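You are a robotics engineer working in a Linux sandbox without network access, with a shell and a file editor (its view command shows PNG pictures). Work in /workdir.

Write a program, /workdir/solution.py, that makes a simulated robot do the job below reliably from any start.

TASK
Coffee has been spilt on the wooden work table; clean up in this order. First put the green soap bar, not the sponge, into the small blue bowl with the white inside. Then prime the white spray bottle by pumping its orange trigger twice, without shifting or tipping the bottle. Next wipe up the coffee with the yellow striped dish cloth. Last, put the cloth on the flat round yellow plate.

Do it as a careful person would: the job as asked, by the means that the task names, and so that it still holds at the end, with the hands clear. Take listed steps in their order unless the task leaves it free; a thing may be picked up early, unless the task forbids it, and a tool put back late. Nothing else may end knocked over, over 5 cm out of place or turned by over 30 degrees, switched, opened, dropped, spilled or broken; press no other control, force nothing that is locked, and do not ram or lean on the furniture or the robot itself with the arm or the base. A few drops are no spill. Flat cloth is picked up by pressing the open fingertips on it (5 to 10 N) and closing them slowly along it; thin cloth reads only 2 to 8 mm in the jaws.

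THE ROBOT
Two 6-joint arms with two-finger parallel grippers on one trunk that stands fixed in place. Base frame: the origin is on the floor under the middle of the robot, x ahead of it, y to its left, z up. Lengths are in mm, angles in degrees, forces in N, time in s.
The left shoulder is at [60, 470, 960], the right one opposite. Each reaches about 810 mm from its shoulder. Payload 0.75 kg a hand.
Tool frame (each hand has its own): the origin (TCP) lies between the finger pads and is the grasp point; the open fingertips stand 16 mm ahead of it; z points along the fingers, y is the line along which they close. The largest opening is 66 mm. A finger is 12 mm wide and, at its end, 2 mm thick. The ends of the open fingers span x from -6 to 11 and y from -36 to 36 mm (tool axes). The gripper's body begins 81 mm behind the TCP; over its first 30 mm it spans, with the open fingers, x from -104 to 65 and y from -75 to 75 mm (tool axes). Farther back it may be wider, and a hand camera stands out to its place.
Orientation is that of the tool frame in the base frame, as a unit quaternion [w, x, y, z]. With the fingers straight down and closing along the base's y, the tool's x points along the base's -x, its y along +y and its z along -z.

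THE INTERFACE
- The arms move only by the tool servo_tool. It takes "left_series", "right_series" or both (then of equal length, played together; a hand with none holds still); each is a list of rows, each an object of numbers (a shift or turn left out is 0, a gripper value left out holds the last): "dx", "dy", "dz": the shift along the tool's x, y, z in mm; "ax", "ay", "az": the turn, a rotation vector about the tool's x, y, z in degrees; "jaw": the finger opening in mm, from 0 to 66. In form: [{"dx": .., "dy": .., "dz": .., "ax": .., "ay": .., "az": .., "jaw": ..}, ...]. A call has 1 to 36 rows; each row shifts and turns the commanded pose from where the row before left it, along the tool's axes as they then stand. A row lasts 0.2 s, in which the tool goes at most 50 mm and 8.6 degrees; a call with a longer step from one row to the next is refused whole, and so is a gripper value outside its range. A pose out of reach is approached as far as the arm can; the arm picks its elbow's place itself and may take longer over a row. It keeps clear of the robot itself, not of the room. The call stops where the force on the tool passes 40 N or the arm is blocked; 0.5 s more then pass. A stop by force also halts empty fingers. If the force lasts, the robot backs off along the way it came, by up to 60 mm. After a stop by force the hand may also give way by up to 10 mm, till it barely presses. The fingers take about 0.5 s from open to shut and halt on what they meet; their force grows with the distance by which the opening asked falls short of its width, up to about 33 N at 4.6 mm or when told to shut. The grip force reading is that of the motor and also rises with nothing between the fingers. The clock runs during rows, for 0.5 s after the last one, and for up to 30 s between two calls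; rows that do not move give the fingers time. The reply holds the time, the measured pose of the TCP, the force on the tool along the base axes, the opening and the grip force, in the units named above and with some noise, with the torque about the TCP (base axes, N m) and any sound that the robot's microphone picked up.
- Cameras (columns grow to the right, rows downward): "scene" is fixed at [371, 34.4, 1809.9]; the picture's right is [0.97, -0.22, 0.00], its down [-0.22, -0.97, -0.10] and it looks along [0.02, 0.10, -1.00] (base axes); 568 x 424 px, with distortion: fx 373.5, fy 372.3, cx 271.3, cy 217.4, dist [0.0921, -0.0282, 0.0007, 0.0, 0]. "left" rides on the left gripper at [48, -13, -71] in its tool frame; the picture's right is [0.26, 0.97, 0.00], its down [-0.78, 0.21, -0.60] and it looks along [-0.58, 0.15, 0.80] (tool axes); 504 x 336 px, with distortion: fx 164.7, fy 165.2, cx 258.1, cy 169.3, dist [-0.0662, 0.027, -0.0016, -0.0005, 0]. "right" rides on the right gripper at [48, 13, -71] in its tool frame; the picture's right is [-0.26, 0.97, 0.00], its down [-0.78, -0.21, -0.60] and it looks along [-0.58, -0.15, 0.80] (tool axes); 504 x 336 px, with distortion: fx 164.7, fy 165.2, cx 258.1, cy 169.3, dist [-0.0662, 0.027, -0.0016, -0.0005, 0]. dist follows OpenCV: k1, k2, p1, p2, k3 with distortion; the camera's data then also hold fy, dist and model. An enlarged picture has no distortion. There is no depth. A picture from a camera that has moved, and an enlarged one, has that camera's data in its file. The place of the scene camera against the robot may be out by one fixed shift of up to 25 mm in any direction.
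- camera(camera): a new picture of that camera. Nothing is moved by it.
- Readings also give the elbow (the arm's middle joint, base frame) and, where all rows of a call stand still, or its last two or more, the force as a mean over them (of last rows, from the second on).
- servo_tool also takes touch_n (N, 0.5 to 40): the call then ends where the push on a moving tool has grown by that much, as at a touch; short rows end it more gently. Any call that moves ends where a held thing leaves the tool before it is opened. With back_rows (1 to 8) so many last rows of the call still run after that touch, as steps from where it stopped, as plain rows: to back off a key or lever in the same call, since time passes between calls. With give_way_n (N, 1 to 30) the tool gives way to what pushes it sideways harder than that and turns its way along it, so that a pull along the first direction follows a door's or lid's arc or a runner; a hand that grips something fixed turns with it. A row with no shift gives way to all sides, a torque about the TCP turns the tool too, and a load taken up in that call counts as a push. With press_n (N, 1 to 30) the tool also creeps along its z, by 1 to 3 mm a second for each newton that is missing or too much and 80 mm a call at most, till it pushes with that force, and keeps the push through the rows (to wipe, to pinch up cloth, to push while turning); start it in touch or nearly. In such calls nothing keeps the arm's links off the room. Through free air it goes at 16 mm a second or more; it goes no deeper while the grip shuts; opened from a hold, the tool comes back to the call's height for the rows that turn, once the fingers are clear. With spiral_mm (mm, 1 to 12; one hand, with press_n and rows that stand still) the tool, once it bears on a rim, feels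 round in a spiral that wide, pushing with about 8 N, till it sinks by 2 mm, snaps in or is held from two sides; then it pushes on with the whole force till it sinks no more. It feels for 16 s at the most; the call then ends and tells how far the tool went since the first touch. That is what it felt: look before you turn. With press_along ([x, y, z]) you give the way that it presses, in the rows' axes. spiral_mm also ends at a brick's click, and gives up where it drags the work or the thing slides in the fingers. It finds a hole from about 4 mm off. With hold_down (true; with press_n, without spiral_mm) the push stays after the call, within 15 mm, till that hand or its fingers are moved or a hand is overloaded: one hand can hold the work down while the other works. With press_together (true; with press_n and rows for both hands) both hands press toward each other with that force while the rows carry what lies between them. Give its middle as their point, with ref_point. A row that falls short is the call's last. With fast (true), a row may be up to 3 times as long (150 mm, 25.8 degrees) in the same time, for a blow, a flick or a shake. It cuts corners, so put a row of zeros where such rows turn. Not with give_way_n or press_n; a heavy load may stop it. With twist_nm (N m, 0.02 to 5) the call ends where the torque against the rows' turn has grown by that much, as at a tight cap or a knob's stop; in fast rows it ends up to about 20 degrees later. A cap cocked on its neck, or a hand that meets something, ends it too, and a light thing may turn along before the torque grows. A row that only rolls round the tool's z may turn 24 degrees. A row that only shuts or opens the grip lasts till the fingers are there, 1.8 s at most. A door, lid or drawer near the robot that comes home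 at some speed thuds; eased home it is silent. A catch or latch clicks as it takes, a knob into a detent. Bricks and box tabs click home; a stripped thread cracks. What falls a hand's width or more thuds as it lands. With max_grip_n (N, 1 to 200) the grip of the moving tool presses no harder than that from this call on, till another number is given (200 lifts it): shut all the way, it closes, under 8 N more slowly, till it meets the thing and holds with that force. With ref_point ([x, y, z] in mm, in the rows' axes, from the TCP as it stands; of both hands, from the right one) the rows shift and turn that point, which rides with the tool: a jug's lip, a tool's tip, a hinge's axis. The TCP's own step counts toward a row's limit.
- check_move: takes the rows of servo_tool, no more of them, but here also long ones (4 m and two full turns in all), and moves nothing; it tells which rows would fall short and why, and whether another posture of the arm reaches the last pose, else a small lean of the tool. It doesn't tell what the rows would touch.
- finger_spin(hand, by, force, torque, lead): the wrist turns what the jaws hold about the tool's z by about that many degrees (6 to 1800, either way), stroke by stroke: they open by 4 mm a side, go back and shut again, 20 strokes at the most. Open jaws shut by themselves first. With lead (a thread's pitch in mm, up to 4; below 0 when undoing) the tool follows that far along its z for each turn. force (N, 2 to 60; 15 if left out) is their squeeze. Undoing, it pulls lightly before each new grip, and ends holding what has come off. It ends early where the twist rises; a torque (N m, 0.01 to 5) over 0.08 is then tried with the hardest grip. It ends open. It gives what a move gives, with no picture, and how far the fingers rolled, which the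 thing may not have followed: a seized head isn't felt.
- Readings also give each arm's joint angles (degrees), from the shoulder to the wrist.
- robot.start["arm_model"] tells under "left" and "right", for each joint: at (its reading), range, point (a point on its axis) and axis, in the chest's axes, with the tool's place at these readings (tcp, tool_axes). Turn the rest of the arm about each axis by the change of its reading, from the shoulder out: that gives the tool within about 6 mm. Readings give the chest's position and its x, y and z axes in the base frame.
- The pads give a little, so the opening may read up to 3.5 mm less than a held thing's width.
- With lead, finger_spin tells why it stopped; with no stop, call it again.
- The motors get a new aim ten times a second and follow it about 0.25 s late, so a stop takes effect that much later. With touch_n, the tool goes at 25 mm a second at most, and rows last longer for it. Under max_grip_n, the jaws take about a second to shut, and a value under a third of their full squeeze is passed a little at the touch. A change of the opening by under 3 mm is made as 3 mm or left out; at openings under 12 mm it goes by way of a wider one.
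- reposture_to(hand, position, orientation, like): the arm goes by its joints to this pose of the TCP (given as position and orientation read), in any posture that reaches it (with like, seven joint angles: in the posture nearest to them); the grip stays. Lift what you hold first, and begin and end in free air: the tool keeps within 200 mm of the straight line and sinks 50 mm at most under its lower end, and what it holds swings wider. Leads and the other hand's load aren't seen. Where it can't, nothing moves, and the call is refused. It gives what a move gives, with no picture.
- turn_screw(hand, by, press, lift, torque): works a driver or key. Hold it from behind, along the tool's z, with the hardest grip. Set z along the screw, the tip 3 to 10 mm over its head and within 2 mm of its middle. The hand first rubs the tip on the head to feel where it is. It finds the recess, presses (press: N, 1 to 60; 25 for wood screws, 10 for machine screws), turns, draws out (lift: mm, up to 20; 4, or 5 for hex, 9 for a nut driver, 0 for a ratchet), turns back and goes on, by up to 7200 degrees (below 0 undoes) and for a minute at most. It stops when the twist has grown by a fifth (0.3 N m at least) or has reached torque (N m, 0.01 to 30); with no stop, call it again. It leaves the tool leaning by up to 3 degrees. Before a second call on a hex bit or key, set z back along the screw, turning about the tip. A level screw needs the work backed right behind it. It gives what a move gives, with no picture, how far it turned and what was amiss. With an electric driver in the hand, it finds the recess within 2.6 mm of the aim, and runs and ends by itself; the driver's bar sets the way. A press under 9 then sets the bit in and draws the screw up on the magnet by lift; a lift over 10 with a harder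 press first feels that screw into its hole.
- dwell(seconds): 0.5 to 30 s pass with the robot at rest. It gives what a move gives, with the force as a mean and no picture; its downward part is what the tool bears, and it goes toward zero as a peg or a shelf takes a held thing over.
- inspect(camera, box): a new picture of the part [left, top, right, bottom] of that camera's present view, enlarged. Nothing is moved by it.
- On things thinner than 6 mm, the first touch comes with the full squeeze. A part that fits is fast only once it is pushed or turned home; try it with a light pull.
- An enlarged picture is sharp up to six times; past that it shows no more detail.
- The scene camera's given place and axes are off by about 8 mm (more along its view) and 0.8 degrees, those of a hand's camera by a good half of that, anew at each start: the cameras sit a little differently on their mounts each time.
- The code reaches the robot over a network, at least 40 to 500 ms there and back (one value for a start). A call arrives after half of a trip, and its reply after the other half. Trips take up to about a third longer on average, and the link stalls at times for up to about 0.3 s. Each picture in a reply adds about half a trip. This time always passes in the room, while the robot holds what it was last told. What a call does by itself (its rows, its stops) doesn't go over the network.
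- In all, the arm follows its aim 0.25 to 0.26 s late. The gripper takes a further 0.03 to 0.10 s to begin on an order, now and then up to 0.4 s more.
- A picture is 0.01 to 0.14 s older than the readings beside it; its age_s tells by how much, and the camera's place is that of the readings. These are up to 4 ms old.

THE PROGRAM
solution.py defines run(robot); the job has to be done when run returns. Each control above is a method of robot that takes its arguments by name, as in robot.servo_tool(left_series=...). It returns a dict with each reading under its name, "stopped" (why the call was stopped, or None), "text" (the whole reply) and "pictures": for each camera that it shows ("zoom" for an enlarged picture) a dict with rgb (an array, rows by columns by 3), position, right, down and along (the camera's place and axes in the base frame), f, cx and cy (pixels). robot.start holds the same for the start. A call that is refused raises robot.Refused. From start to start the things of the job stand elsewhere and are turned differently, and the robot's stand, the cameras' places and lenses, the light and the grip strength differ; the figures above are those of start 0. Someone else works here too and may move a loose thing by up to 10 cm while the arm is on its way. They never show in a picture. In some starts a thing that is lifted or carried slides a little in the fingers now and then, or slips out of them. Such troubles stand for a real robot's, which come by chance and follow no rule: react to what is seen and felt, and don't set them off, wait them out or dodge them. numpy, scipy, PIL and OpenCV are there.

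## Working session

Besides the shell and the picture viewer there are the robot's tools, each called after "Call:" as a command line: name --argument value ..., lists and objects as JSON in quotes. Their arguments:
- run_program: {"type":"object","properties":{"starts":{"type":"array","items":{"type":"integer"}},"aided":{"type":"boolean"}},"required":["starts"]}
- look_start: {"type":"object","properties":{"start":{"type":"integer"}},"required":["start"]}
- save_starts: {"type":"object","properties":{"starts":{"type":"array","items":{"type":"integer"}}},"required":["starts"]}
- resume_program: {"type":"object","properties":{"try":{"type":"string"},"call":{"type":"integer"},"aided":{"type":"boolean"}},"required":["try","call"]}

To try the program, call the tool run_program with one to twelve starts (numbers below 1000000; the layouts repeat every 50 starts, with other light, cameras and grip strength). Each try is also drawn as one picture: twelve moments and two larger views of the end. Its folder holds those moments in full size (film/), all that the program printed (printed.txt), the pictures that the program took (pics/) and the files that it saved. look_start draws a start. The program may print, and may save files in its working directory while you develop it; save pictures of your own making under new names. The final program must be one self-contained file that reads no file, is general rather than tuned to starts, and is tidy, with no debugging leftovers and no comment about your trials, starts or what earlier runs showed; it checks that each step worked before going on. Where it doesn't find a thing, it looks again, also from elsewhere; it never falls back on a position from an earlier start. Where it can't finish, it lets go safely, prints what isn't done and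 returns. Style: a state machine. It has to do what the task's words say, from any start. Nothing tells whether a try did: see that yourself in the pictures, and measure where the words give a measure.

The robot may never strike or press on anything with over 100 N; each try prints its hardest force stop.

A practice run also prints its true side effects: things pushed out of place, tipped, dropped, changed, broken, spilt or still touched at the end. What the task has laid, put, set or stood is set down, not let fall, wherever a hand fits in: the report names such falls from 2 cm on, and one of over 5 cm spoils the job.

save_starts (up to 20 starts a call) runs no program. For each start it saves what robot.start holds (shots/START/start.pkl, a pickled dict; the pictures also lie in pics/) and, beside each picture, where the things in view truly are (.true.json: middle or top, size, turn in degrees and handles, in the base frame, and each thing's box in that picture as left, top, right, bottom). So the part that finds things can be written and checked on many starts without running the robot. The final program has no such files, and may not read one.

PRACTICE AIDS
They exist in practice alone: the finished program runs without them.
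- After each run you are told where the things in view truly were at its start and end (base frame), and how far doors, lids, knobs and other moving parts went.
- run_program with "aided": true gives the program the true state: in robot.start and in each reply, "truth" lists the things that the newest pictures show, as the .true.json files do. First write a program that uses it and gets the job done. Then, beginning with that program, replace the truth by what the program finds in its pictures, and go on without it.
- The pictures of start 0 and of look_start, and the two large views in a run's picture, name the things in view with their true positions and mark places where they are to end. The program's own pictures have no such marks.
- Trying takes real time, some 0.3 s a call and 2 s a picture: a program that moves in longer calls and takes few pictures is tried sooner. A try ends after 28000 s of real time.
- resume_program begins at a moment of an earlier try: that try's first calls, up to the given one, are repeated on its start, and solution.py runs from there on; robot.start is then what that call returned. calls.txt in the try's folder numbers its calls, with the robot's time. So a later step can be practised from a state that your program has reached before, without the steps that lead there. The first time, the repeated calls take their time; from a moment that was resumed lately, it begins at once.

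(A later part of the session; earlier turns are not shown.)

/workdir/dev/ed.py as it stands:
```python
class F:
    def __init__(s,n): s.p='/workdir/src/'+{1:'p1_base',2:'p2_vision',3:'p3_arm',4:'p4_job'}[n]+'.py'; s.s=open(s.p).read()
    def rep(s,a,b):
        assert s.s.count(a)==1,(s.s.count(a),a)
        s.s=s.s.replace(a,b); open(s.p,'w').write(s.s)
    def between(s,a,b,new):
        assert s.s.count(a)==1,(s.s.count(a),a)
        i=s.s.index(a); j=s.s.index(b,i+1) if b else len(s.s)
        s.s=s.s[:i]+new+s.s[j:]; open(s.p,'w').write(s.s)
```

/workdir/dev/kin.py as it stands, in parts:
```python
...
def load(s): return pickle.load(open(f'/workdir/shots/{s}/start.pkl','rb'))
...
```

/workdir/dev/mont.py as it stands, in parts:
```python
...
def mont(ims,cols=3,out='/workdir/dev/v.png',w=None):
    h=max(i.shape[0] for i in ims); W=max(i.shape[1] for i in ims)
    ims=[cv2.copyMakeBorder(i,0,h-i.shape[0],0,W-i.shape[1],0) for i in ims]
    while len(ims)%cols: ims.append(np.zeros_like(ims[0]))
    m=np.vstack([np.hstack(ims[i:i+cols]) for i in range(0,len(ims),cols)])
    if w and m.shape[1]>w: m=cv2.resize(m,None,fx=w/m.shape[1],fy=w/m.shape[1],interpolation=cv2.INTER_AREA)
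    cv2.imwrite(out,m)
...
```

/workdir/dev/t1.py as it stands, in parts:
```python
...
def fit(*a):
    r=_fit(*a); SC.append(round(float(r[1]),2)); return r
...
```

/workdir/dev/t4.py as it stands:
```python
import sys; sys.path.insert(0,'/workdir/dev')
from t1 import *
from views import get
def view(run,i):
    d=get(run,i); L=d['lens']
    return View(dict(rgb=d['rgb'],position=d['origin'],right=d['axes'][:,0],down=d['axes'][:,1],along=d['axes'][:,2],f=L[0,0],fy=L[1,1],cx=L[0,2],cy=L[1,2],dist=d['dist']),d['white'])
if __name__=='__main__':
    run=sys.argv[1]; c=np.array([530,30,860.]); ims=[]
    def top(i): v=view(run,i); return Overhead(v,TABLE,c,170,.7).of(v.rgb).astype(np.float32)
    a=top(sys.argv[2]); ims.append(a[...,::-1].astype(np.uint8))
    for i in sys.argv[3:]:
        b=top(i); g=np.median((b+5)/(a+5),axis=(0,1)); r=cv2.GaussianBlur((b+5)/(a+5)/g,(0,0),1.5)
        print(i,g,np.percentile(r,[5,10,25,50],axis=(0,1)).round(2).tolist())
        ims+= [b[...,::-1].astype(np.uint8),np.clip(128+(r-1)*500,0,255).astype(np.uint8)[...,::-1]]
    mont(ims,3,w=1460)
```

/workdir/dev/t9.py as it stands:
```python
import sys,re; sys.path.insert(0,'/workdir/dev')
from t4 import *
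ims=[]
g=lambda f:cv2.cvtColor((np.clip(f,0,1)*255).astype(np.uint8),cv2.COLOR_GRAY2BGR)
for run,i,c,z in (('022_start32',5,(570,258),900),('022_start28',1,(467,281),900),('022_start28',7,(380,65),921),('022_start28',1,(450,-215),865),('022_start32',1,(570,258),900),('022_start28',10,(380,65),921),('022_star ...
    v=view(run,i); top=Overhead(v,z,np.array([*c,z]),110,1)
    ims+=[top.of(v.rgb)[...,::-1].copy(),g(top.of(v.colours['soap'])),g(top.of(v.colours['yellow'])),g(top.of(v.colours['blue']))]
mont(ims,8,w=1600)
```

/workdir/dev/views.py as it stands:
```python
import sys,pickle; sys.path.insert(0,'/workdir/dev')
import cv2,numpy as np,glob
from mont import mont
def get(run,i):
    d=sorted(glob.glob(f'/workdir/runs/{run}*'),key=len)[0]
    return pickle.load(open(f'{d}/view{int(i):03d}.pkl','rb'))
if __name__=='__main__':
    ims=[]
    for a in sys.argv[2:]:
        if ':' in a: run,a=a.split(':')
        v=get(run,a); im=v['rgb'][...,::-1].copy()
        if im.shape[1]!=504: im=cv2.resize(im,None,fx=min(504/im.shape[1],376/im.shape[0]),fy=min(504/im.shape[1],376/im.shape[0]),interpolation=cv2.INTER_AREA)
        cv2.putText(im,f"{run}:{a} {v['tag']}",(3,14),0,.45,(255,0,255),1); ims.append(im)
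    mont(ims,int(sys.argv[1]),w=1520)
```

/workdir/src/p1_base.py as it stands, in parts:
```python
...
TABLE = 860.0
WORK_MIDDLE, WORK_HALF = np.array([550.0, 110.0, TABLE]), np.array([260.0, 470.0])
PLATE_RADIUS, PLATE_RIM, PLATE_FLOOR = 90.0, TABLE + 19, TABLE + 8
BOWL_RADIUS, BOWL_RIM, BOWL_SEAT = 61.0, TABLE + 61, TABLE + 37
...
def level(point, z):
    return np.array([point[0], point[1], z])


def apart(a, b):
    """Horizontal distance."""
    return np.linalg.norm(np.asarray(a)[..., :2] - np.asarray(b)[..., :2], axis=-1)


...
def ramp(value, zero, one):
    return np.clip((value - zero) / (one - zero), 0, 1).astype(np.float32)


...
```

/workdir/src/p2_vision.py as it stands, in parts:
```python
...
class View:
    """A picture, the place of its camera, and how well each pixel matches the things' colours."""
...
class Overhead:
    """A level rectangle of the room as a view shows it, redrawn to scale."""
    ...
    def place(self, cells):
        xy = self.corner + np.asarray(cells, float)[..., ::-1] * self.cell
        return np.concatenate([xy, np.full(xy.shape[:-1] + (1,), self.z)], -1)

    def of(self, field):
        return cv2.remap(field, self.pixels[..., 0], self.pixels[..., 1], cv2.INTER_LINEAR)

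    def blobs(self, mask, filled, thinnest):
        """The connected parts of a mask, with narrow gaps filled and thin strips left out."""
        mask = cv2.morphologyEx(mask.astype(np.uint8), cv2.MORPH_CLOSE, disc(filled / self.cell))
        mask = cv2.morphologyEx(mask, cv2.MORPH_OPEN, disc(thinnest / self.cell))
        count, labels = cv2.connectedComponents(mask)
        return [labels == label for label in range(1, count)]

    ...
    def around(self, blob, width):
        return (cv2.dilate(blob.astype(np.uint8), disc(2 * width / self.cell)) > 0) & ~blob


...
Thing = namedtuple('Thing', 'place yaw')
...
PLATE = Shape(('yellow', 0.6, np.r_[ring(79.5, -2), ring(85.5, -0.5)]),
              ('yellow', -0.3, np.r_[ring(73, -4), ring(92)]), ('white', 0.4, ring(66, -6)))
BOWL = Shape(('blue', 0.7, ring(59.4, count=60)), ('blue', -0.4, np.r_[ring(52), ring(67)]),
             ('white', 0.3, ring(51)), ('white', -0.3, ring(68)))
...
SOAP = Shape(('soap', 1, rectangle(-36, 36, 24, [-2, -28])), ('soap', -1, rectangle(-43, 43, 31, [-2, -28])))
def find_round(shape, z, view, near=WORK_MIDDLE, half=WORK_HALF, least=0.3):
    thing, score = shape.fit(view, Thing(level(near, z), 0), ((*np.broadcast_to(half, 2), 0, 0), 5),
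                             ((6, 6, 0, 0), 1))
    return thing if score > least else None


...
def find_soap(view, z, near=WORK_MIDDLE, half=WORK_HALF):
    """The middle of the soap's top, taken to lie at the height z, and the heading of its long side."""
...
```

View /workdir/dev/v.png

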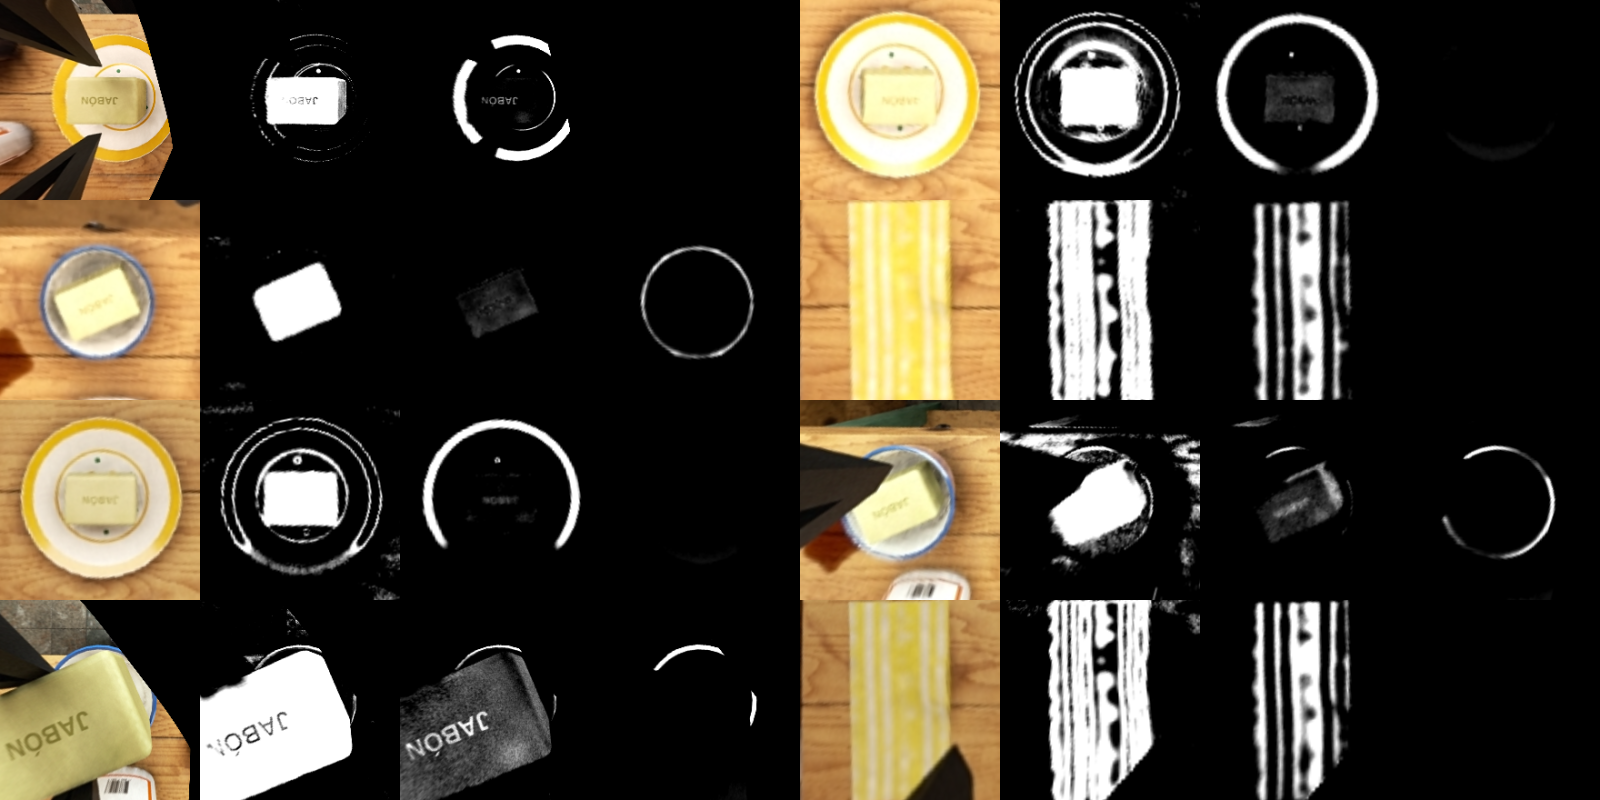

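```bash
cd /workdir && python3 - <<'EOF'
import sys; sys.path.insert(0,'dev')
from ed import F
f=F(2)
f.between("        warmth = redder + yellower","            'orange'","""        warmth, lemon = redder + yellower, yellower - 2.5 * redder
        bright = ramp(green, 0.35, 0.5)
        return {
            'white': ramp(green, 0.48, 0.62) * ramp(redder, 0.16, 0.07) * ramp(yellower, 0.2, 0.08)
            * ramp(warmth, -0.35, -0.15),
            'soap': bright * ramp(lemon, 0.05, 0.13) * ramp(redder, 0.18, 0.12) * ramp(yellower, 0.75, 0.6),
            'yellow': bright * ramp(lemon, 0.2, 0.5),
            'blue': ramp(blue, 0.25, 0.4) * ramp(warmth, 0.02, -0.33),
""")
f.between("def find_round(","def find_bottle","""def find_round(shape, z, view, last=None, half=None):
    \"\"\"Searches the table, or only so far round the last place; there a partly hidden thing counts too.\"\"\"
    near, half = (last.place, (half, half)) if half else (WORK_MIDDLE, WORK_HALF)
    thing, score = shape.fit(view, Thing(level(near, z), 0), ((*half, 0, 0), 5), ((6, 6, 0, 0), 1))
    return thing if score > (0.15 if last and apart(thing.place, last.place) < 15 else 0.3) else None


def find_plate(view, last=None, half=None):
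    return find_round(PLATE, PLATE_RIM, view, last, half)


def find_bowl(view, last=None, half=None):
    return find_round(BOWL, BOWL_RIM, view, last, half)


""")
EOF
python3 dev/t9.py; python3 dev/t1.py | cut -c1-60,100-260 | head -40
```

```text
0 [0.55, 0.8, 0.55, 0.56, 0.55, 0.56, 0.56, 0.56, 0.55, 0.59.82, 0.69, 0.59, 0.58, 0.48, 0.47, 0.58] z 26.0 plate=[ 7. 13.] bowl=[8. 7.] bottle=[11.  7.]271 soap=[10. 12.]95 cloth=[9. 2.] spill=[8. 0.] 1.7s
1 [0.9, 0.81, 0.68, 0.68, 0.66, 0.62, 0.57, 0.57, 0.65, 0.6379, 0.77, 0.75, 0.75, 0.51, 0.54, 0.95] z 16.0 plate=[  6. -11.] bowl=[  6. -13.] bottle=[  5. -14.]272 soap=[  6. -10.]90 cloth=[  5. -13.] spill=[  7. -23.] 1.
2 [0.83, 0.89, 0.56, 0.47, 0.51, 0.56, 0.58, 0.56, 0.5, 0.62.86, 0.77, 0.69, 0.62, 0.49, 0.55, 0.89] z 21.0 plate=[11. 14.] bowl=[10. 12.] bottle=[12. 10.]270 soap=[12. 13.]89 cloth=[52.  6.] spill=[11. -0.] 1.6s
3 [0.68, 0.83, 0.54, 0.48, 0.45, 0.45, 0.53, 0.47, 0.47, 0.4.86, 0.67, 0.58, 0.54, 0.6, 0.72, 0.69] z 14.0 plate=[-13.  16.] bowl=[-12.  13.] bottle=[-11.  14.]271 soap=[-11.  15.]90 cloth=[-13.   8.] spill=[-13.   6.] 1.
4 [0.78, 0.94, 0.62, 0.6, 0.59, 0.54, 0.53, 0.52, 0.48, 0.51, 0.74, 0.69, 0.63, 0.62, 0.71, 0.8] z 15.0 plate=[21. 14.] bowl=[22. 11.] bottle=[16. 10.]274 soap=[22. 14.]91 cloth=[25.  9.] spill=[22.  5.] 1.5s
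5 [0.76, 0.9, 0.42, 0.44, 0.49, 0.54, 0.57, 0.57, 0.56, 0.518, 0.71, 0.62, 0.56, 0.5, 0.58, 0.81] z 20.0 plate=[-2. 26.] bowl=[-3. 24.] bottle=[-2. 20.]269 soap=[-2. 24.]90 cloth=[-0. 15.] spill=[-6. 17.] 1.6s
6 [0.79, 0.82, 0.61, 0.56, 0.47, 0.54, 0.58, 0.56, 0.64, 0.6.83, 0.78, 0.73, 0.64, 0.5, 0.6, 0.92] z 31.0 plate=[36.  4.] bowl=[33.  0.] bottle=[35. -4.]271 soap=[37.  3.]90 cloth=[35. -7.] spill=[ 34. -10.] 1.7s
7 [0.66, 0.76, 0.57, 0.54, 0.44, 0.5, 0.52, 0.52, 0.44, 0.46.78, 0.62, 0.6, 0.61, 0.49, 0.6, 0.66] z 0.0 plate=[ -5. -16.] bowl=[ -5. -15.] bottle=[ -6. -11.]271 soap=[ -6. -16.]89 cloth=[ -4. -18.] spill=[ -6. -20.] 1.6s
8 [0.57, 0.96, 0.46, 0.53, 0.57, 0.59, 0.59, 0.57, 0.51, 0.50.82, 0.72, 0.68, 0.59, 0.52, 0.54, 0.57] z 9.0 plate=[10. -8.] bowl=[ 9. -9.] bottle=[10. -8.]271 soap=[19.  8.]180 cloth=[ 21. -22.] spill=[  6. -16.] 1.5s
9 [0.81, 0.62, 0.63, 0.44, 0.45, 0.53, 0.56, 0.55, 0.61, 0.683, 0.79, 0.72, 0.68, 0.5, 0.63, 0.84] z 14.0 plate=[ 0. -7.] bowl=[-1. -8.] bottle=[ -1. -10.]269 soap=[ 1. -6.]90 cloth=[-5. -9.] spill=[ -4. -14.] 1.7s
10 [0.65, 0.95, 0.45, 0.51, 0.57, 0.59, 0.59, 0.57, 0.54, 0. 0.8, 0.76, 0.65, 0.59, 0.52, 0.56, 0.68] z 16.0 plate=[-16.   9.] bowl=[-18.   6.] bottle=[-14.   4.]267 soap=[-17.   6.]89 cloth=[-25.   3.] spill=[-22.  -1.] 
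11 [0.67, 0.97, 0.59, 0.58, 0.58, 0.58, 0.56, 0.56, 0.59, 0.0.84, 0.64, 0.55, 0.58, 0.5, 0.44, 0.67] z 5.0 plate=[0. 9.] bowl=[4. 8.] bottle=[ 2. 10.]269 soap=[2. 6.]85 cloth=[56.  5.] spill=[4. 4.] 1.7s
12 [0.48, 0.6, 0.62, 0.61, 0.6, 0.54, 0.56, 0.56, 0.49, 0.55.82, 0.66, 0.47, 0.62, 0.47, 0.48, 0.49] z -37.0 plate=[-27. -16.] bowl=[-27. -15.] bottle=[-26. -12.]272 soap=[-28. -16.]90 cloth=[ -7. -23.] spill=[-31. -15.] 
13 [0.47, 0.88, 0.49, 0.54, 0.58, 0.58, 0.57, 0.56, 0.49, 0.0.83, 0.74, 0.62, 0.59, 0.56, 0.56, 0.48] z -17.0 plate=[5. 4.] bowl=[5. 4.] bottle=[-2.  3.]276 soap=[ 4. 21.]88 cloth=[24. 14.] spill=[1. 0.] 1.6s
14 [0.61, 0.79, 0.56, 0.43, 0.52, 0.51, 0.5, 0.46, 0.46, 0.40.82, 0.66, 0.65, 0.6, 0.49, 0.26, 0.64] z 14.0 plate=[ 6. 10.] bowl=[8. 7.] bottle=[8. 8.]271 soap=[-2. 24.]179 cloth=[11.  3.] spill=[10. -1.] 1.6s
15 [0.73, 0.83, 0.55, 0.55, 0.56, 0.56, 0.56, 0.56, 0.56, 0. 0.67, 0.59, 0.57, 0.54, 0.5, 0.6, 0.75] z 13.0 plate=[-12.  12.] bowl=[-12.   9.] bottle=[-12.   7.]271 soap=[-11.  13.]88 cloth=[-0. -1.] spill=[-15.   4.] 1.6
16 [0.34, 0.83, 0.57, 0.59, 0.59, 0.57, 0.54, 0.49, 0.52, 0. 0.83, 0.72, 0.68, 0.61, 0.55, 0.16, 0.37] z 21.0 plate=[15. -6.] bowl=[  7. -11.] bottle=[ 10. -12.]267 soap=[ -49. -446.]179 cloth=[ 10. -16.] spill=[  6. -20.
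17 [0.95, 0.89, 0.65, 0.57, 0.58, 0.57, 0.56, 0.57, 0.57, 0. 0.83, 0.79, 0.72, 0.66, 0.5, 0.53, 0.96] z 7.0 plate=[15. 15.] bowl=[14. 16.] bottle=[ 9. 15.]271 soap=[14. 14.]89 cloth=[13. 20.] spill=[12. 12.] 1.5s
18 [0.6, 0.81, 0.6, 0.6, 0.56, 0.54, 0.54, 0.52, 0.47, 0.49,74, 0.5, 0.61, 0.56, 0.5, 0.51, 0.68] z 24.0 plate=[-5.  1.] bowl=[-3. -1.] bottle=[ 2. -0.]273 soap=[-6.  4.]89 cloth=[280. 318.] spill=[-2. -9.] 1.5s
19 [0.77, 0.46, 0.63, 0.57, 0.56, 0.57, 0.57, 0.57, 0.57, 0. 0.77, 0.76, 0.73, 0.64, 0.49, 0.56, 0.84] z 25.0 plate=[22. 18.] bowl=[22. 16.] bottle=[20. 13.]270 soap=[23. 17.]89 cloth=[20. 12.] spill=[24. -0.] 1.6s
20 [0.62, 0.87, 0.49, 0.48, 0.51, 0.56, 0.58, 0.59, 0.59, 0.0.83, 0.74, 0.67, 0.53, 0.52, 0.58, 0.64] z 14.0 plate=[ 6. 18.] bowl=[ 5. 15.] bottle=[ 4. 11.]268 soap=[ 5. 20.]88 cloth=[ 2. 15.] spill=[5. 6.] 1.7s
21 [0.74, 0.78, 0.48, 0.52, 0.55, 0.57, 0.59, 0.59, 0.59, 0.0.83, 0.74, 0.64, 0.57, 0.51, 0.62, 0.79] z 23.0 plate=[15.  7.] bowl=[15.  2.] bottle=[16.  2.]269 soap=[15.  5.]90 cloth=[61. -1.] spill=[14. -6.] 1.7s
22 [0.78, 0.85, 0.62, 0.6, 0.66, 0.65, 0.52, 0.52, 0.44, 0.4.81, 0.63, 0.62, 0.66, 0.49, 0.52, 0.84] z 20.0 plate=[-26.   4.] bowl=[-25.   1.] bottle=[-20.   2.]272 soap=[-26.   4.]91 cloth=[-17.   1.] spill=[-21.  -8.] 1
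23 [0.5, 0.64, 0.55, 0.53, 0.52, 0.52, 0.51, 0.54, 0.54, 0.5.79, 0.57, 0.57, 0.54, 0.48, 0.46, 0.51] z 1.0 plate=[16. 14.] bowl=[16. 14.] bottle=[13. 15.]271 soap=[14. 28.]86 cloth=[15. 12.] spill=[16. 13.] 1.5s
24 [0.78, 0.9, 0.49, 0.5, 0.48, 0.49, 0.51, 0.53, 0.58, 0.59.82, 0.59, 0.59, 0.54, 0.51, 0.61, 0.79] z 4.0 plate=[-19.   0.] bowl=[-17.  -1.] bottle=[-18.   0.]269 soap=[-20.   0.]89 cloth=[-16.  -2.] spill=[-19.  -5.] 1.
25 [0.72, 0.81, 0.46, 0.5, 0.54, 0.57, 0.58, 0.58, 0.55, 0.5.84, 0.77, 0.64, 0.46, 0.5, 0.49, 0.8] z 33.0 plate=[18. 13.] bowl=[21.  6.] bottle=[25.  8.]271 soap=[20. 11.]90 cloth=[36. -0.] spill=[24. -0.] 1.5s
26 [0.86, 0.83, 0.59, 0.53, 0.51, 0.5, 0.53, 0.51, 0.52, 0.5.77, 0.72, 0.7, 0.6, 0.5, 0.56, 0.96] z 22.0 plate=[ 3. -4.] bowl=[ -51. -178.] bottle=[  4. -10.]271 soap=[ 4. -5.]90 cloth=[12. -5.] spill=[  3. -18.] 1.6s
27 [0.8, 0.92, 0.68, 0.56, 0.56, 0.56, 0.56, 0.57, 0.57, 0.50.83, 0.74, 0.56, 0.65, 0.49, 0.53, 0.88] z 25.0 plate=[23.  9.] bowl=[ -32. -177.] bottle=[22.  2.]271 soap=[24.  8.]89 cloth=[26.  9.] spill=[18. -0.] 1.5s
28 [0.47, 0.49, 0.6, 0.48, 0.5, 0.51, 0.52, 0.51, 0.51, 0.6182, 0.75, 0.58, 0.6, 0.48, 0.52, 0.49] z -29.0 plate=[-1. 14.] bowl=[-6.  7.] bottle=[-3.  4.]271 soap=[ 1. 11.]99 cloth=[26. -2.] spill=[-8.  1.] 1.4s
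29 [0.88, 0.91, 0.59, 0.58, 0.6, 0.55, 0.55, 0.54, 0.52, 0.5.84, 0.66, 0.62, 0.58, 0.49, 0.48, 0.88] z -5.0 plate=[3. 7.] bowl=[5. 8.] bottle=[ 4. 12.]270 soap=[2. 6.]92 cloth=[33. -1.] spill=[5. 1.] 1.4s
30 [0.75, 0.92, 0.54, 0.44, 0.45, 0.51, 0.56, 0.56, 0.52, 0. 0.85, 0.76, 0.58, 0.56, 0.5, 0.52, 0.78] z 13.0 plate=[-12.   5.] bowl=[-12.   3.] bottle=[-10.   3.]271 soap=[-12.   4.]93 cloth=[10. -6.] spill=[-14.  -4.] 1.
31 [0.89, 0.88, 0.59, 0.58, 0.58, 0.54, 0.55, 0.56, 0.56, 0.83, 0.72, 0.61, 0.59, 0.49, 0.54, 0.9] z 0.0 plate=[-8. 24.] bowl=[-10.  25.] bottle=[-13.  20.]271 soap=[-8. 22.]89 cloth=[31. 29.] spill=[-16.  22.] 1.6s
32 [0.79, 0.87, 0.65, 0.56, 0.54, 0.49, 0.53, 0.49, 0.47, 0..76, 0.73, 0.71, 0.7, 0.67, 0.76, 0.79] z 1.0 plate=[  0. -12.] bowl=[  0. -11.] bottle=[ -5. -11.]272 soap=[ -1. -12.]90 cloth=[ -3. -10.] spill=[ -3. -16.] 1.6
33 [0.79, 0.91, 0.45, 0.5, 0.56, 0.59, 0.59, 0.58, 0.56, 0.50.81, 0.74, 0.66, 0.58, 0.51, 0.6, 0.83] z 20.0 plate=[4. 3.] bowl=[3. 1.] bottle=[ 6. -0.]270 soap=[4. 2.]90 cloth=[ 1. -6.] spill=[ 1. -8.] 1.5s
34 [0.7, 0.63, 0.55, 0.55, 0.55, 0.54, 0.53, 0.53, 0.52, 0.50.78, 0.63, 0.61, 0.53, 0.48, 0.5, 0.79] z 33.0 plate=[-5. 22.] bowl=[-3. 14.] bottle=[ 7. 16.]272 soap=[-3. 20.]89 cloth=[6. 0.] spill=[-2.  5.] 1.7s
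35 [0.61, 0.94, 0.46, 0.48, 0.47, 0.49, 0.53, 0.58, 0.58, 0. 0.83, 0.59, 0.55, 0.46, 0.5, 0.5, 0.64] z 16.0 plate=[-4.  8.] bowl=[-8.  7.] bottle=[-6.  4.]270 soap=[3. 8.]82 cloth=[-2.  5.] spill=[-12.  -1.] 1.6s
36 [0.74, 0.89, 0.55, 0.51, 0.48, 0.47, 0.55, 0.54, 0.46, 0..88, 0.69, 0.54, 0.55, 0.57, 0.66, 0.78] z 23.0 plate=[ 3. -5.] bowl=[ 3. -9.] bottle=[4. 2.]270 soap=[ 5. -5.]88 cloth=[  3. -15.] spill=[  2. -16.] 1.4s
37 [0.76, 0.82, 0.64, 0.63, 0.52, 0.51, 0.56, 0.56, 0.56, 0. 0.77, 0.77, 0.73, 0.72, 0.51, 0.54, 0.87] z 30.0 plate=[-21.   6.] bowl=[-23.   2.] bottle=[-18.  -3.]270 soap=[-18.   6.]89 cloth=[-28.  -3.] spill=[-26.  -6.]
38 [0.65, 0.64, 0.55, 0.55, 0.54, 0.53, 0.53, 0.55, 0.56, 0. 0.81, 0.57, 0.58, 0.65, 0.47, 0.49, 0.66] z 10.0 plate=[-2. 16.] bowl=[-3. 13.] bottle=[-2. 12.]272 soap=[-4. 16.]89 cloth=[-7. 10.] spill=[-7.  9.] 1.6s
39 [0.71, 0.82, 0.45, 0.46, 0.49, 0.55, 0.59, 0.59, 0.59, 0. 0.8, 0.66, 0.6, 0.47, 0.5, 0.52, 0.8] z 38.0 plate=[ 5. 18.] bowl=[ -27. -160.] bottle=[14. 10.]271 soap=[ 6. 16.]89 cloth=[15.  0.] spill=[10. -1.] 1.7s
```

View /workdir/dev/v.png

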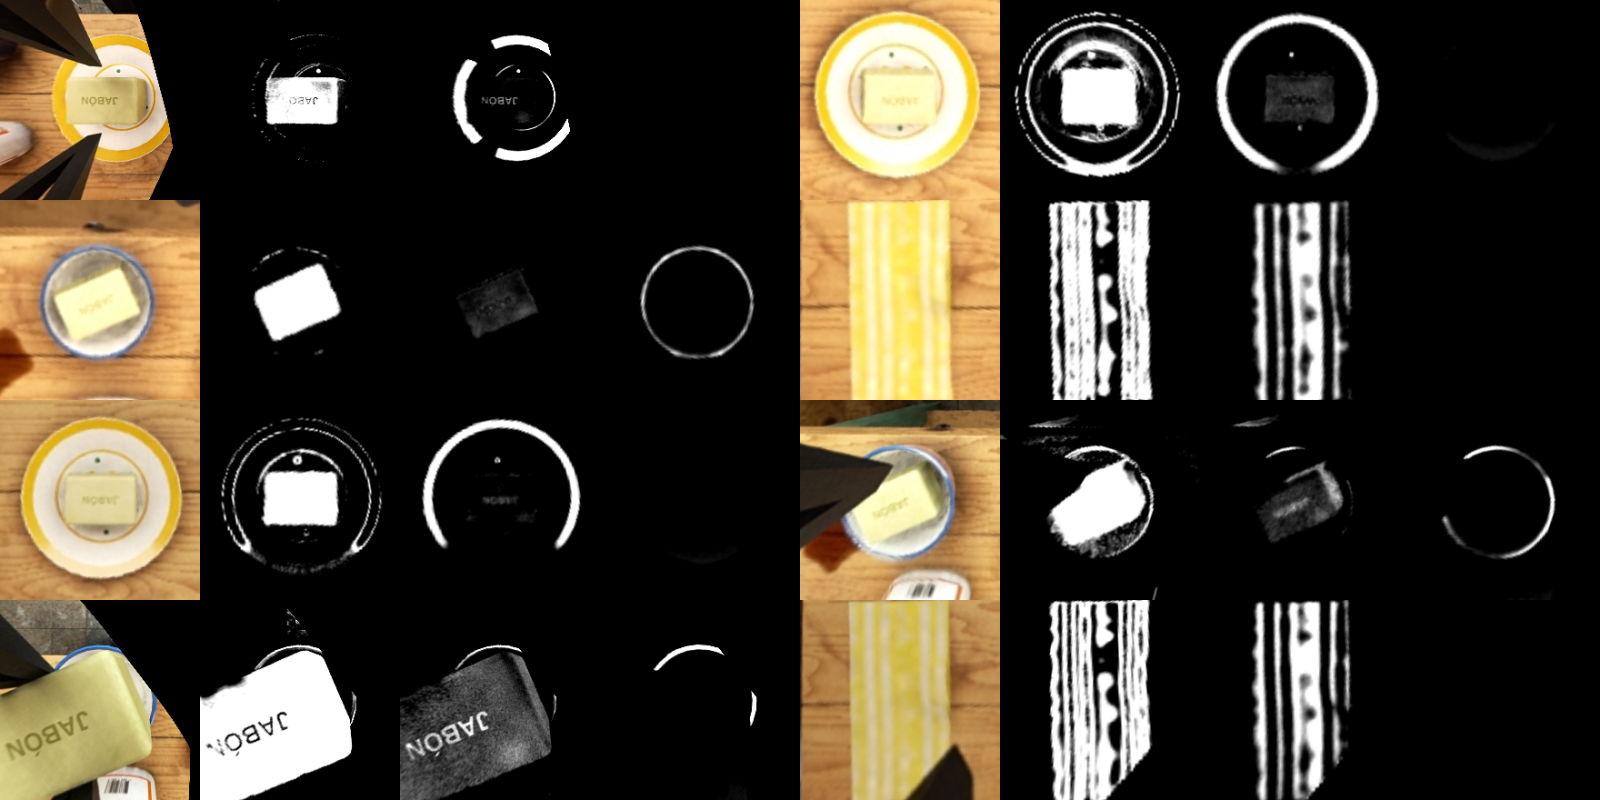

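```bash
cd /workdir && cat > dev/t13.py <<'EOF'
import sys,re; sys.path.insert(0,'/workdir/dev')
from t4 import *
ims=[]
g=lambda f:cv2.cvtColor((np.clip(f,0,1)*255).astype(np.uint8),cv2.COLOR_GRAY2BGR)
for v in (View(load(18)['pictures']['scene']),view('022_start28',7),View(load(17)['pictures']['scene'])):
    top=Overhead(v,TABLE,WORK_MIDDLE,WORK_HALF,1.5)
    ims+=[top.of(v.rgb)[...,::-1].copy(),g(top.of(v.colours['soap'])),g(top.of(v.colours['yellow']))]
mont(ims,3,w=1600)
EOF
python3 dev/t13.py
```

```text
(no output)
```

View /workdir/dev/v.png

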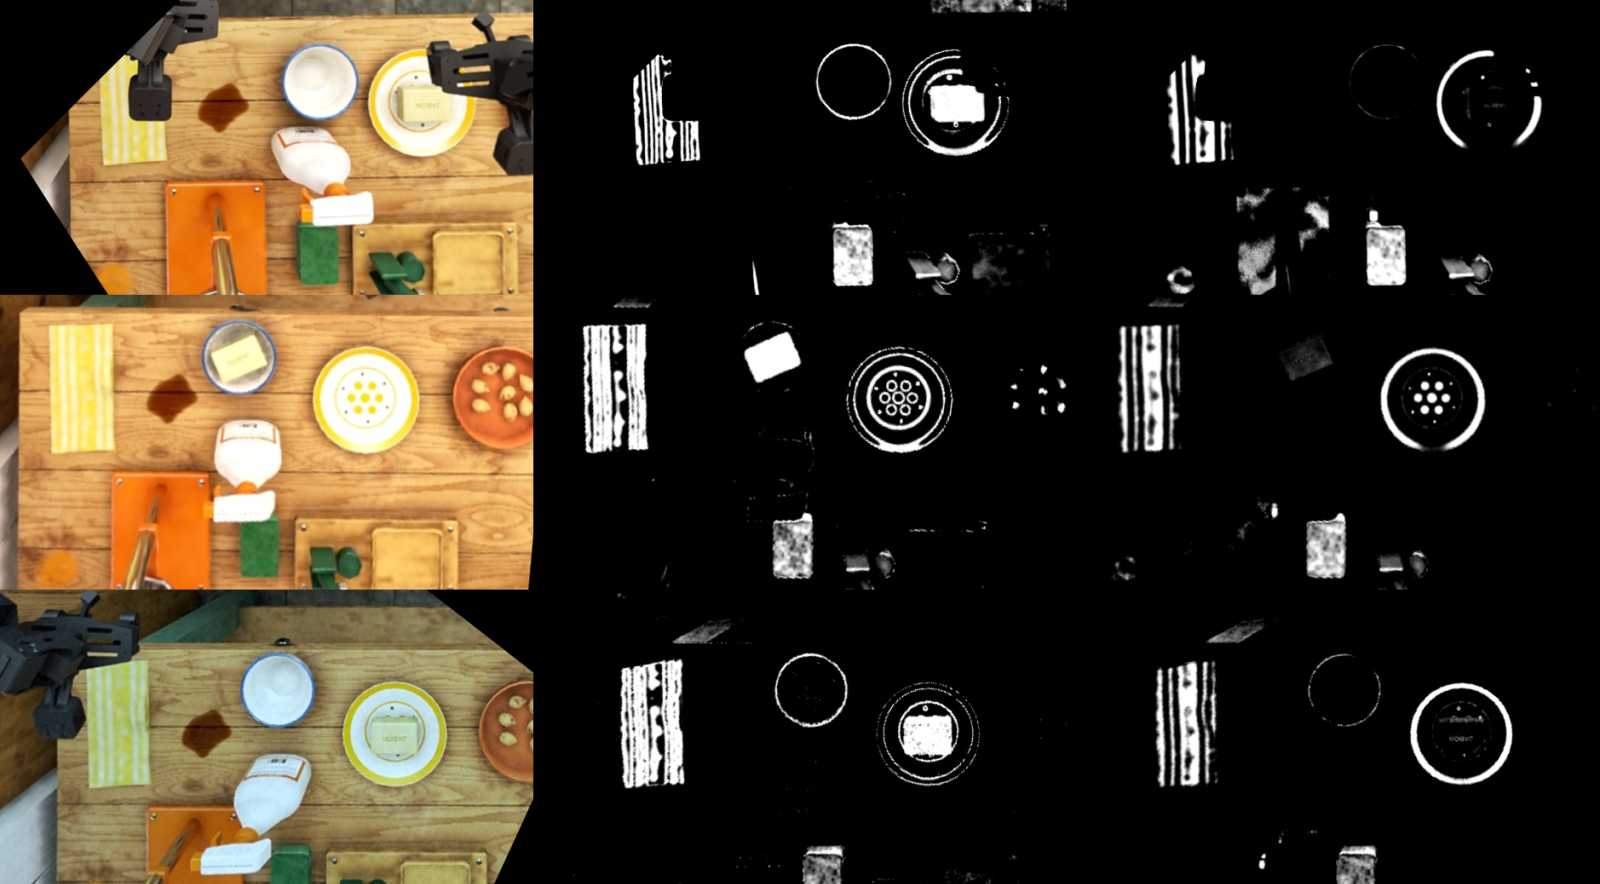

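```bash
cd /workdir && python3 - <<'EOF'
import sys; sys.path.insert(0,'dev')
from ed import F
f=F(2)
f.between("        warmth, lemon =","            'orange'","""        warmth = redder + yellower
        bright, pale = ramp(np.minimum(red, green), 0.38, 0.52), ramp(redder, 0.16, 0.08)
        return {
            'white': pale * ramp(green, 0.48, 0.62) * ramp(yellower, 0.2, 0.08) * ramp(warmth, -0.35, -0.15),
            'soap': pale * bright * ramp(yellower, 0.08, 0.18) * ramp(yellower, 0.7, 0.55),
            'yellow': bright * ramp(yellower - 2.5 * redder, 0.2, 0.5) * ramp(redder, 0.45, 0.35),
            'blue': ramp(blue, 0.25, 0.4) * ramp(warmth, 0.02, -0.33),
""")
f.between("def find_soap(","def as_patch",'''def find_soap(view, z, last=None, half=None):
    """The middle of the soap's top, taken to lie at the height z, and the heading of its long side."""
    top = Overhead(view, z, *((last.place, half) if half else (WORK_MIDDLE, WORK_HALF)))
    yellow = top.of(view.colours['yellow'])
    guesses = [Thing(level(last.place, z), last.yaw)] if half else []
    for blob in top.blobs(top.of(view.colours['soap']) > 0.5, 1, 21):
        middle, (length, width), angle = cv2.minAreaRect(top.points[blob][:, :2].astype(np.float32))
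        if length < width:
            length, width, angle = width, length, angle + 90
        if 45 < length < 125 and 26 < width < 85 and yellow[top.around(blob, 10) | blob].mean() < 0.4:
            guesses.append(Thing(level(middle, z), angle))
    soap, score = max((SOAP.fit(view, guess, ((14, 14, 0, 8), (2, 2, 1, 4)), ((2, 2, 0, 3), (0.5, 0.5, 1, 1)))
                       for guess in guesses), key=lambda fit: fit[1], default=(None, 0))
    return soap if score > 0.2 else None


''')
EOF
python3 dev/t13.py
cat > dev/t14.py <<'EOF'
import sys,re,os; sys.path.insert(0,'/workdir/dev')
from t4 import *
# all survey scene views of the runs: finders again
for d in sorted(glob.glob('/workdir/runs/'+sys.argv[1]+'*')):
    run=os.path.basename(d)
    ids=[int(m[1]) for l in open(d+'/log.txt') if (m:=re.search(r'scene v(\d+)',l))]
    ids=[i for i in ids if get(run,i)['tag']=='survey']
    for i in (ids[0],ids[-2],ids[-1]) if len(ids)>2 else ids:
        v=view(run,i); out=[]
        for n,fn in (('plate',find_plate),('bowl',find_bowl),('soap',lambda v:find_soap(v,900)),('cloth',find_cloth)):
            SC.clear(); t=fn(v)
            out.append(f"{n} {None if t is None else t.place[:2].round()} {SC if n!='cloth' else t and len(t.points)*4}")
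        print(run,i,' | '.join(out))
EOF
python3 dev/t14.py 02
```

```text
020_start12 1 plate [443. 254.] [0.89] | bowl [371.  32.] [0.78] | soap [441. 260.] [0.38] | cloth [ 431. -236.] 23176
020_start12 11 plate [443. 254.] [0.88] | bowl [372.  30.] [0.64] | soap [389.  31.] [0.28] | cloth [ 431. -236.] 23172
020_start12 25 plate [443. 254.] [0.79] | bowl [372.  30.] [0.63] | soap [386.  35.] [0.31] | cloth [435. 280.] 6764
020_start15 1 plate [458. 382.] [0.77] | bowl [401. 193.] [0.95] | soap [459. 383.] [0.27, 0.47] | cloth [ 445. -111.] 23476
020_start15 11 plate [458. 382.] [0.77] | bowl [402. 192.] [0.83] | soap [399. 194.] [0.38, 0.29] | cloth [ 445. -111.] 23448
020_start15 25 plate [458. 382.] [0.68] | bowl [402. 192.] [0.83] | soap [399. 194.] [0.38] | cloth [449. 393.] 6564
020_start32 1 plate [570. 258.] [0.79] | bowl [479.  47.] [0.88] | soap [569. 258.] [0.49] | cloth [ 557. -228.] 22820
020_start32 60 plate [570. 258.] [0.8] | bowl [478.  34.] [0.75] | soap None [] | cloth [ 557. -228.] 22816
020_start32 61 plate [570. 258.] [0.8] | bowl [478.  34.] [0.76] | soap None [] | cloth [ 557. -228.] 22792
021_start1 1 plate [576. 359.] [0.9] | bowl [490. 154.] [0.82] | soap [576. 361.] [0.39, 0.24] | cloth [ 564. -131.] 23036
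021_start1 11 plate [576. 359.] [0.91] | bowl [489. 155.] [0.69] | soap [491. 149.] [0.3] | cloth [ 564. -131.] 23064
021_start1 25 plate [575. 359.] [0.78] | bowl [489. 155.] [0.7] | soap [490. 151.] [0.31] | cloth [545. 368.] 6416
021_start15 1 plate [458. 382.] [0.77] | bowl [401. 193.] [0.95] | soap [459. 383.] [0.29, 0.47] | cloth [ 445. -111.] 23476
021_start15 11 plate [458. 382.] [0.77] | bowl [401. 193.] [0.84] | soap [406. 187.] [0.36, 0.28] | cloth [ 445. -111.] 23504
021_start15 26 plate [458. 381.] [0.6] | bowl [401. 193.] [0.84] | soap [405. 186.] [0.37] | cloth [476. 351.] 3320
021_start32 1 plate [570. 258.] [0.79] | bowl [479.  47.] [0.88] | soap [569. 258.] [0.49] | cloth [ 557. -228.] 22820
021_start32 11 plate [570. 258.] [0.79] | bowl [478.  47.] [0.74] | soap None [] | cloth [ 557. -228.] 22832
021_start32 25 plate [570. 258.] [0.59] | bowl [478.  47.] [0.74] | soap [480.  43.] [0.39] | cloth [556. 256.] 8832
021_start9 1 plate [520. 263.] [0.88] | bowl [440.  69.] [0.91] | soap [520. 262.] [0.44] | cloth [ 506. -227.] 23176
021_start9 12 plate [520. 263.] [0.88] | bowl [444.  65.] [0.78] | soap [449.  57.] [0.3] | cloth [ 506. -227.] 23212
021_start9 16 plate [520. 263.] [0.88] | bowl [444.  65.] [0.78] | soap [ 564. -235.] [0.31, 0.21, 0.47] | cloth [ 506. -227.] 23144
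022_start11 1 plate [470. 379.] [0.82] | bowl [420. 180.] [0.97] | soap [469. 386.] [0.44] | cloth [ 468. -110.] 23188
022_start11 11 plate [470. 379.] [0.82] | bowl [425. 176.] [0.86] | soap [426. 181.] [0.54] | cloth [ 468. -110.] 23224
022_start11 24 plate [470. 379.] [0.64] | bowl [425. 176.] [0.86] | soap [426. 181.] [0.54] | cloth [470. 399.] 9076
022_start17 1 plate [535. 335.] [0.95] | bowl [445. 143.] [0.91] | soap [535. 335.] [0.5] | cloth [ 521. -149.] 22740
022_start17 14 plate [535. 335.] [0.95] | bowl [445. 140.] [0.8] | soap [454. 133.] [0.38, 0.43] | cloth [ 522. -149.] 22796
022_start17 27 plate [535. 335.] [0.73] | bowl [445. 140.] [0.81] | soap [454. 133.] [0.43] | cloth [539. 321.] 12692
022_start28 1 plate [467. 281.] [0.82] | bowl [381.  64.] [0.65] | soap [467. 285.] [0.27] | cloth [ 450. -215.] 22912
022_start28 52 plate [467. 281.] [0.82] | bowl [382.  61.] [0.47] | soap None [] | cloth [ 451. -215.] 22832
022_start28 57 plate [467. 281.] [0.82] | bowl [382.  61.] [0.47] | soap None [] | cloth [ 451. -215.] 22824
022_start32 1 plate [570. 258.] [0.79] | bowl [479.  47.] [0.88] | soap [569. 258.] [0.49] | cloth [ 557. -228.] 22820
022_start32 56 plate [570. 258.] [0.8] | bowl None [0.16] | soap None [] | cloth [ 557. -228.] 22852
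022_start32 61 plate [570. 258.] [0.79] | bowl None [0.16] | soap None [] | cloth [ 557. -227.] 22788
022_start4 1 plate [591. 334.] [0.78] | bowl [500. 109.] [0.94] | soap [592. 334.] [0.57, 0.23] | cloth [ 584. -159.] 23680
022_start4 11 plate [591. 334.] [0.78] | bowl [503. 106.] [0.84] | soap [514.  92.] [0.46, 0.43, 0.24] | cloth [ 584. -159.] 23696
022_start4 25 plate [592. 333.] [0.75] | bowl [503. 106.] [0.83] | soap [514.  92.] [0.46] | cloth [599. 327.] 6012
022_start9 1 plate [520. 263.] [0.88] | bowl [440.  69.] [0.91] | soap [520. 263.] [0.44] | cloth [ 506. -227.] 23176
022_start9 11 plate [520. 263.] [0.88] | bowl [442.  66.] [0.78] | soap [ 564. -235.] [0.31, 0.47] | cloth [ 505. -227.] 23156
022_start9 24 plate [521. 263.] [0.76] | bowl [442.  66.] [0.78] | soap [448.  56.] [0.31] | cloth [514. 277.] 9556
```

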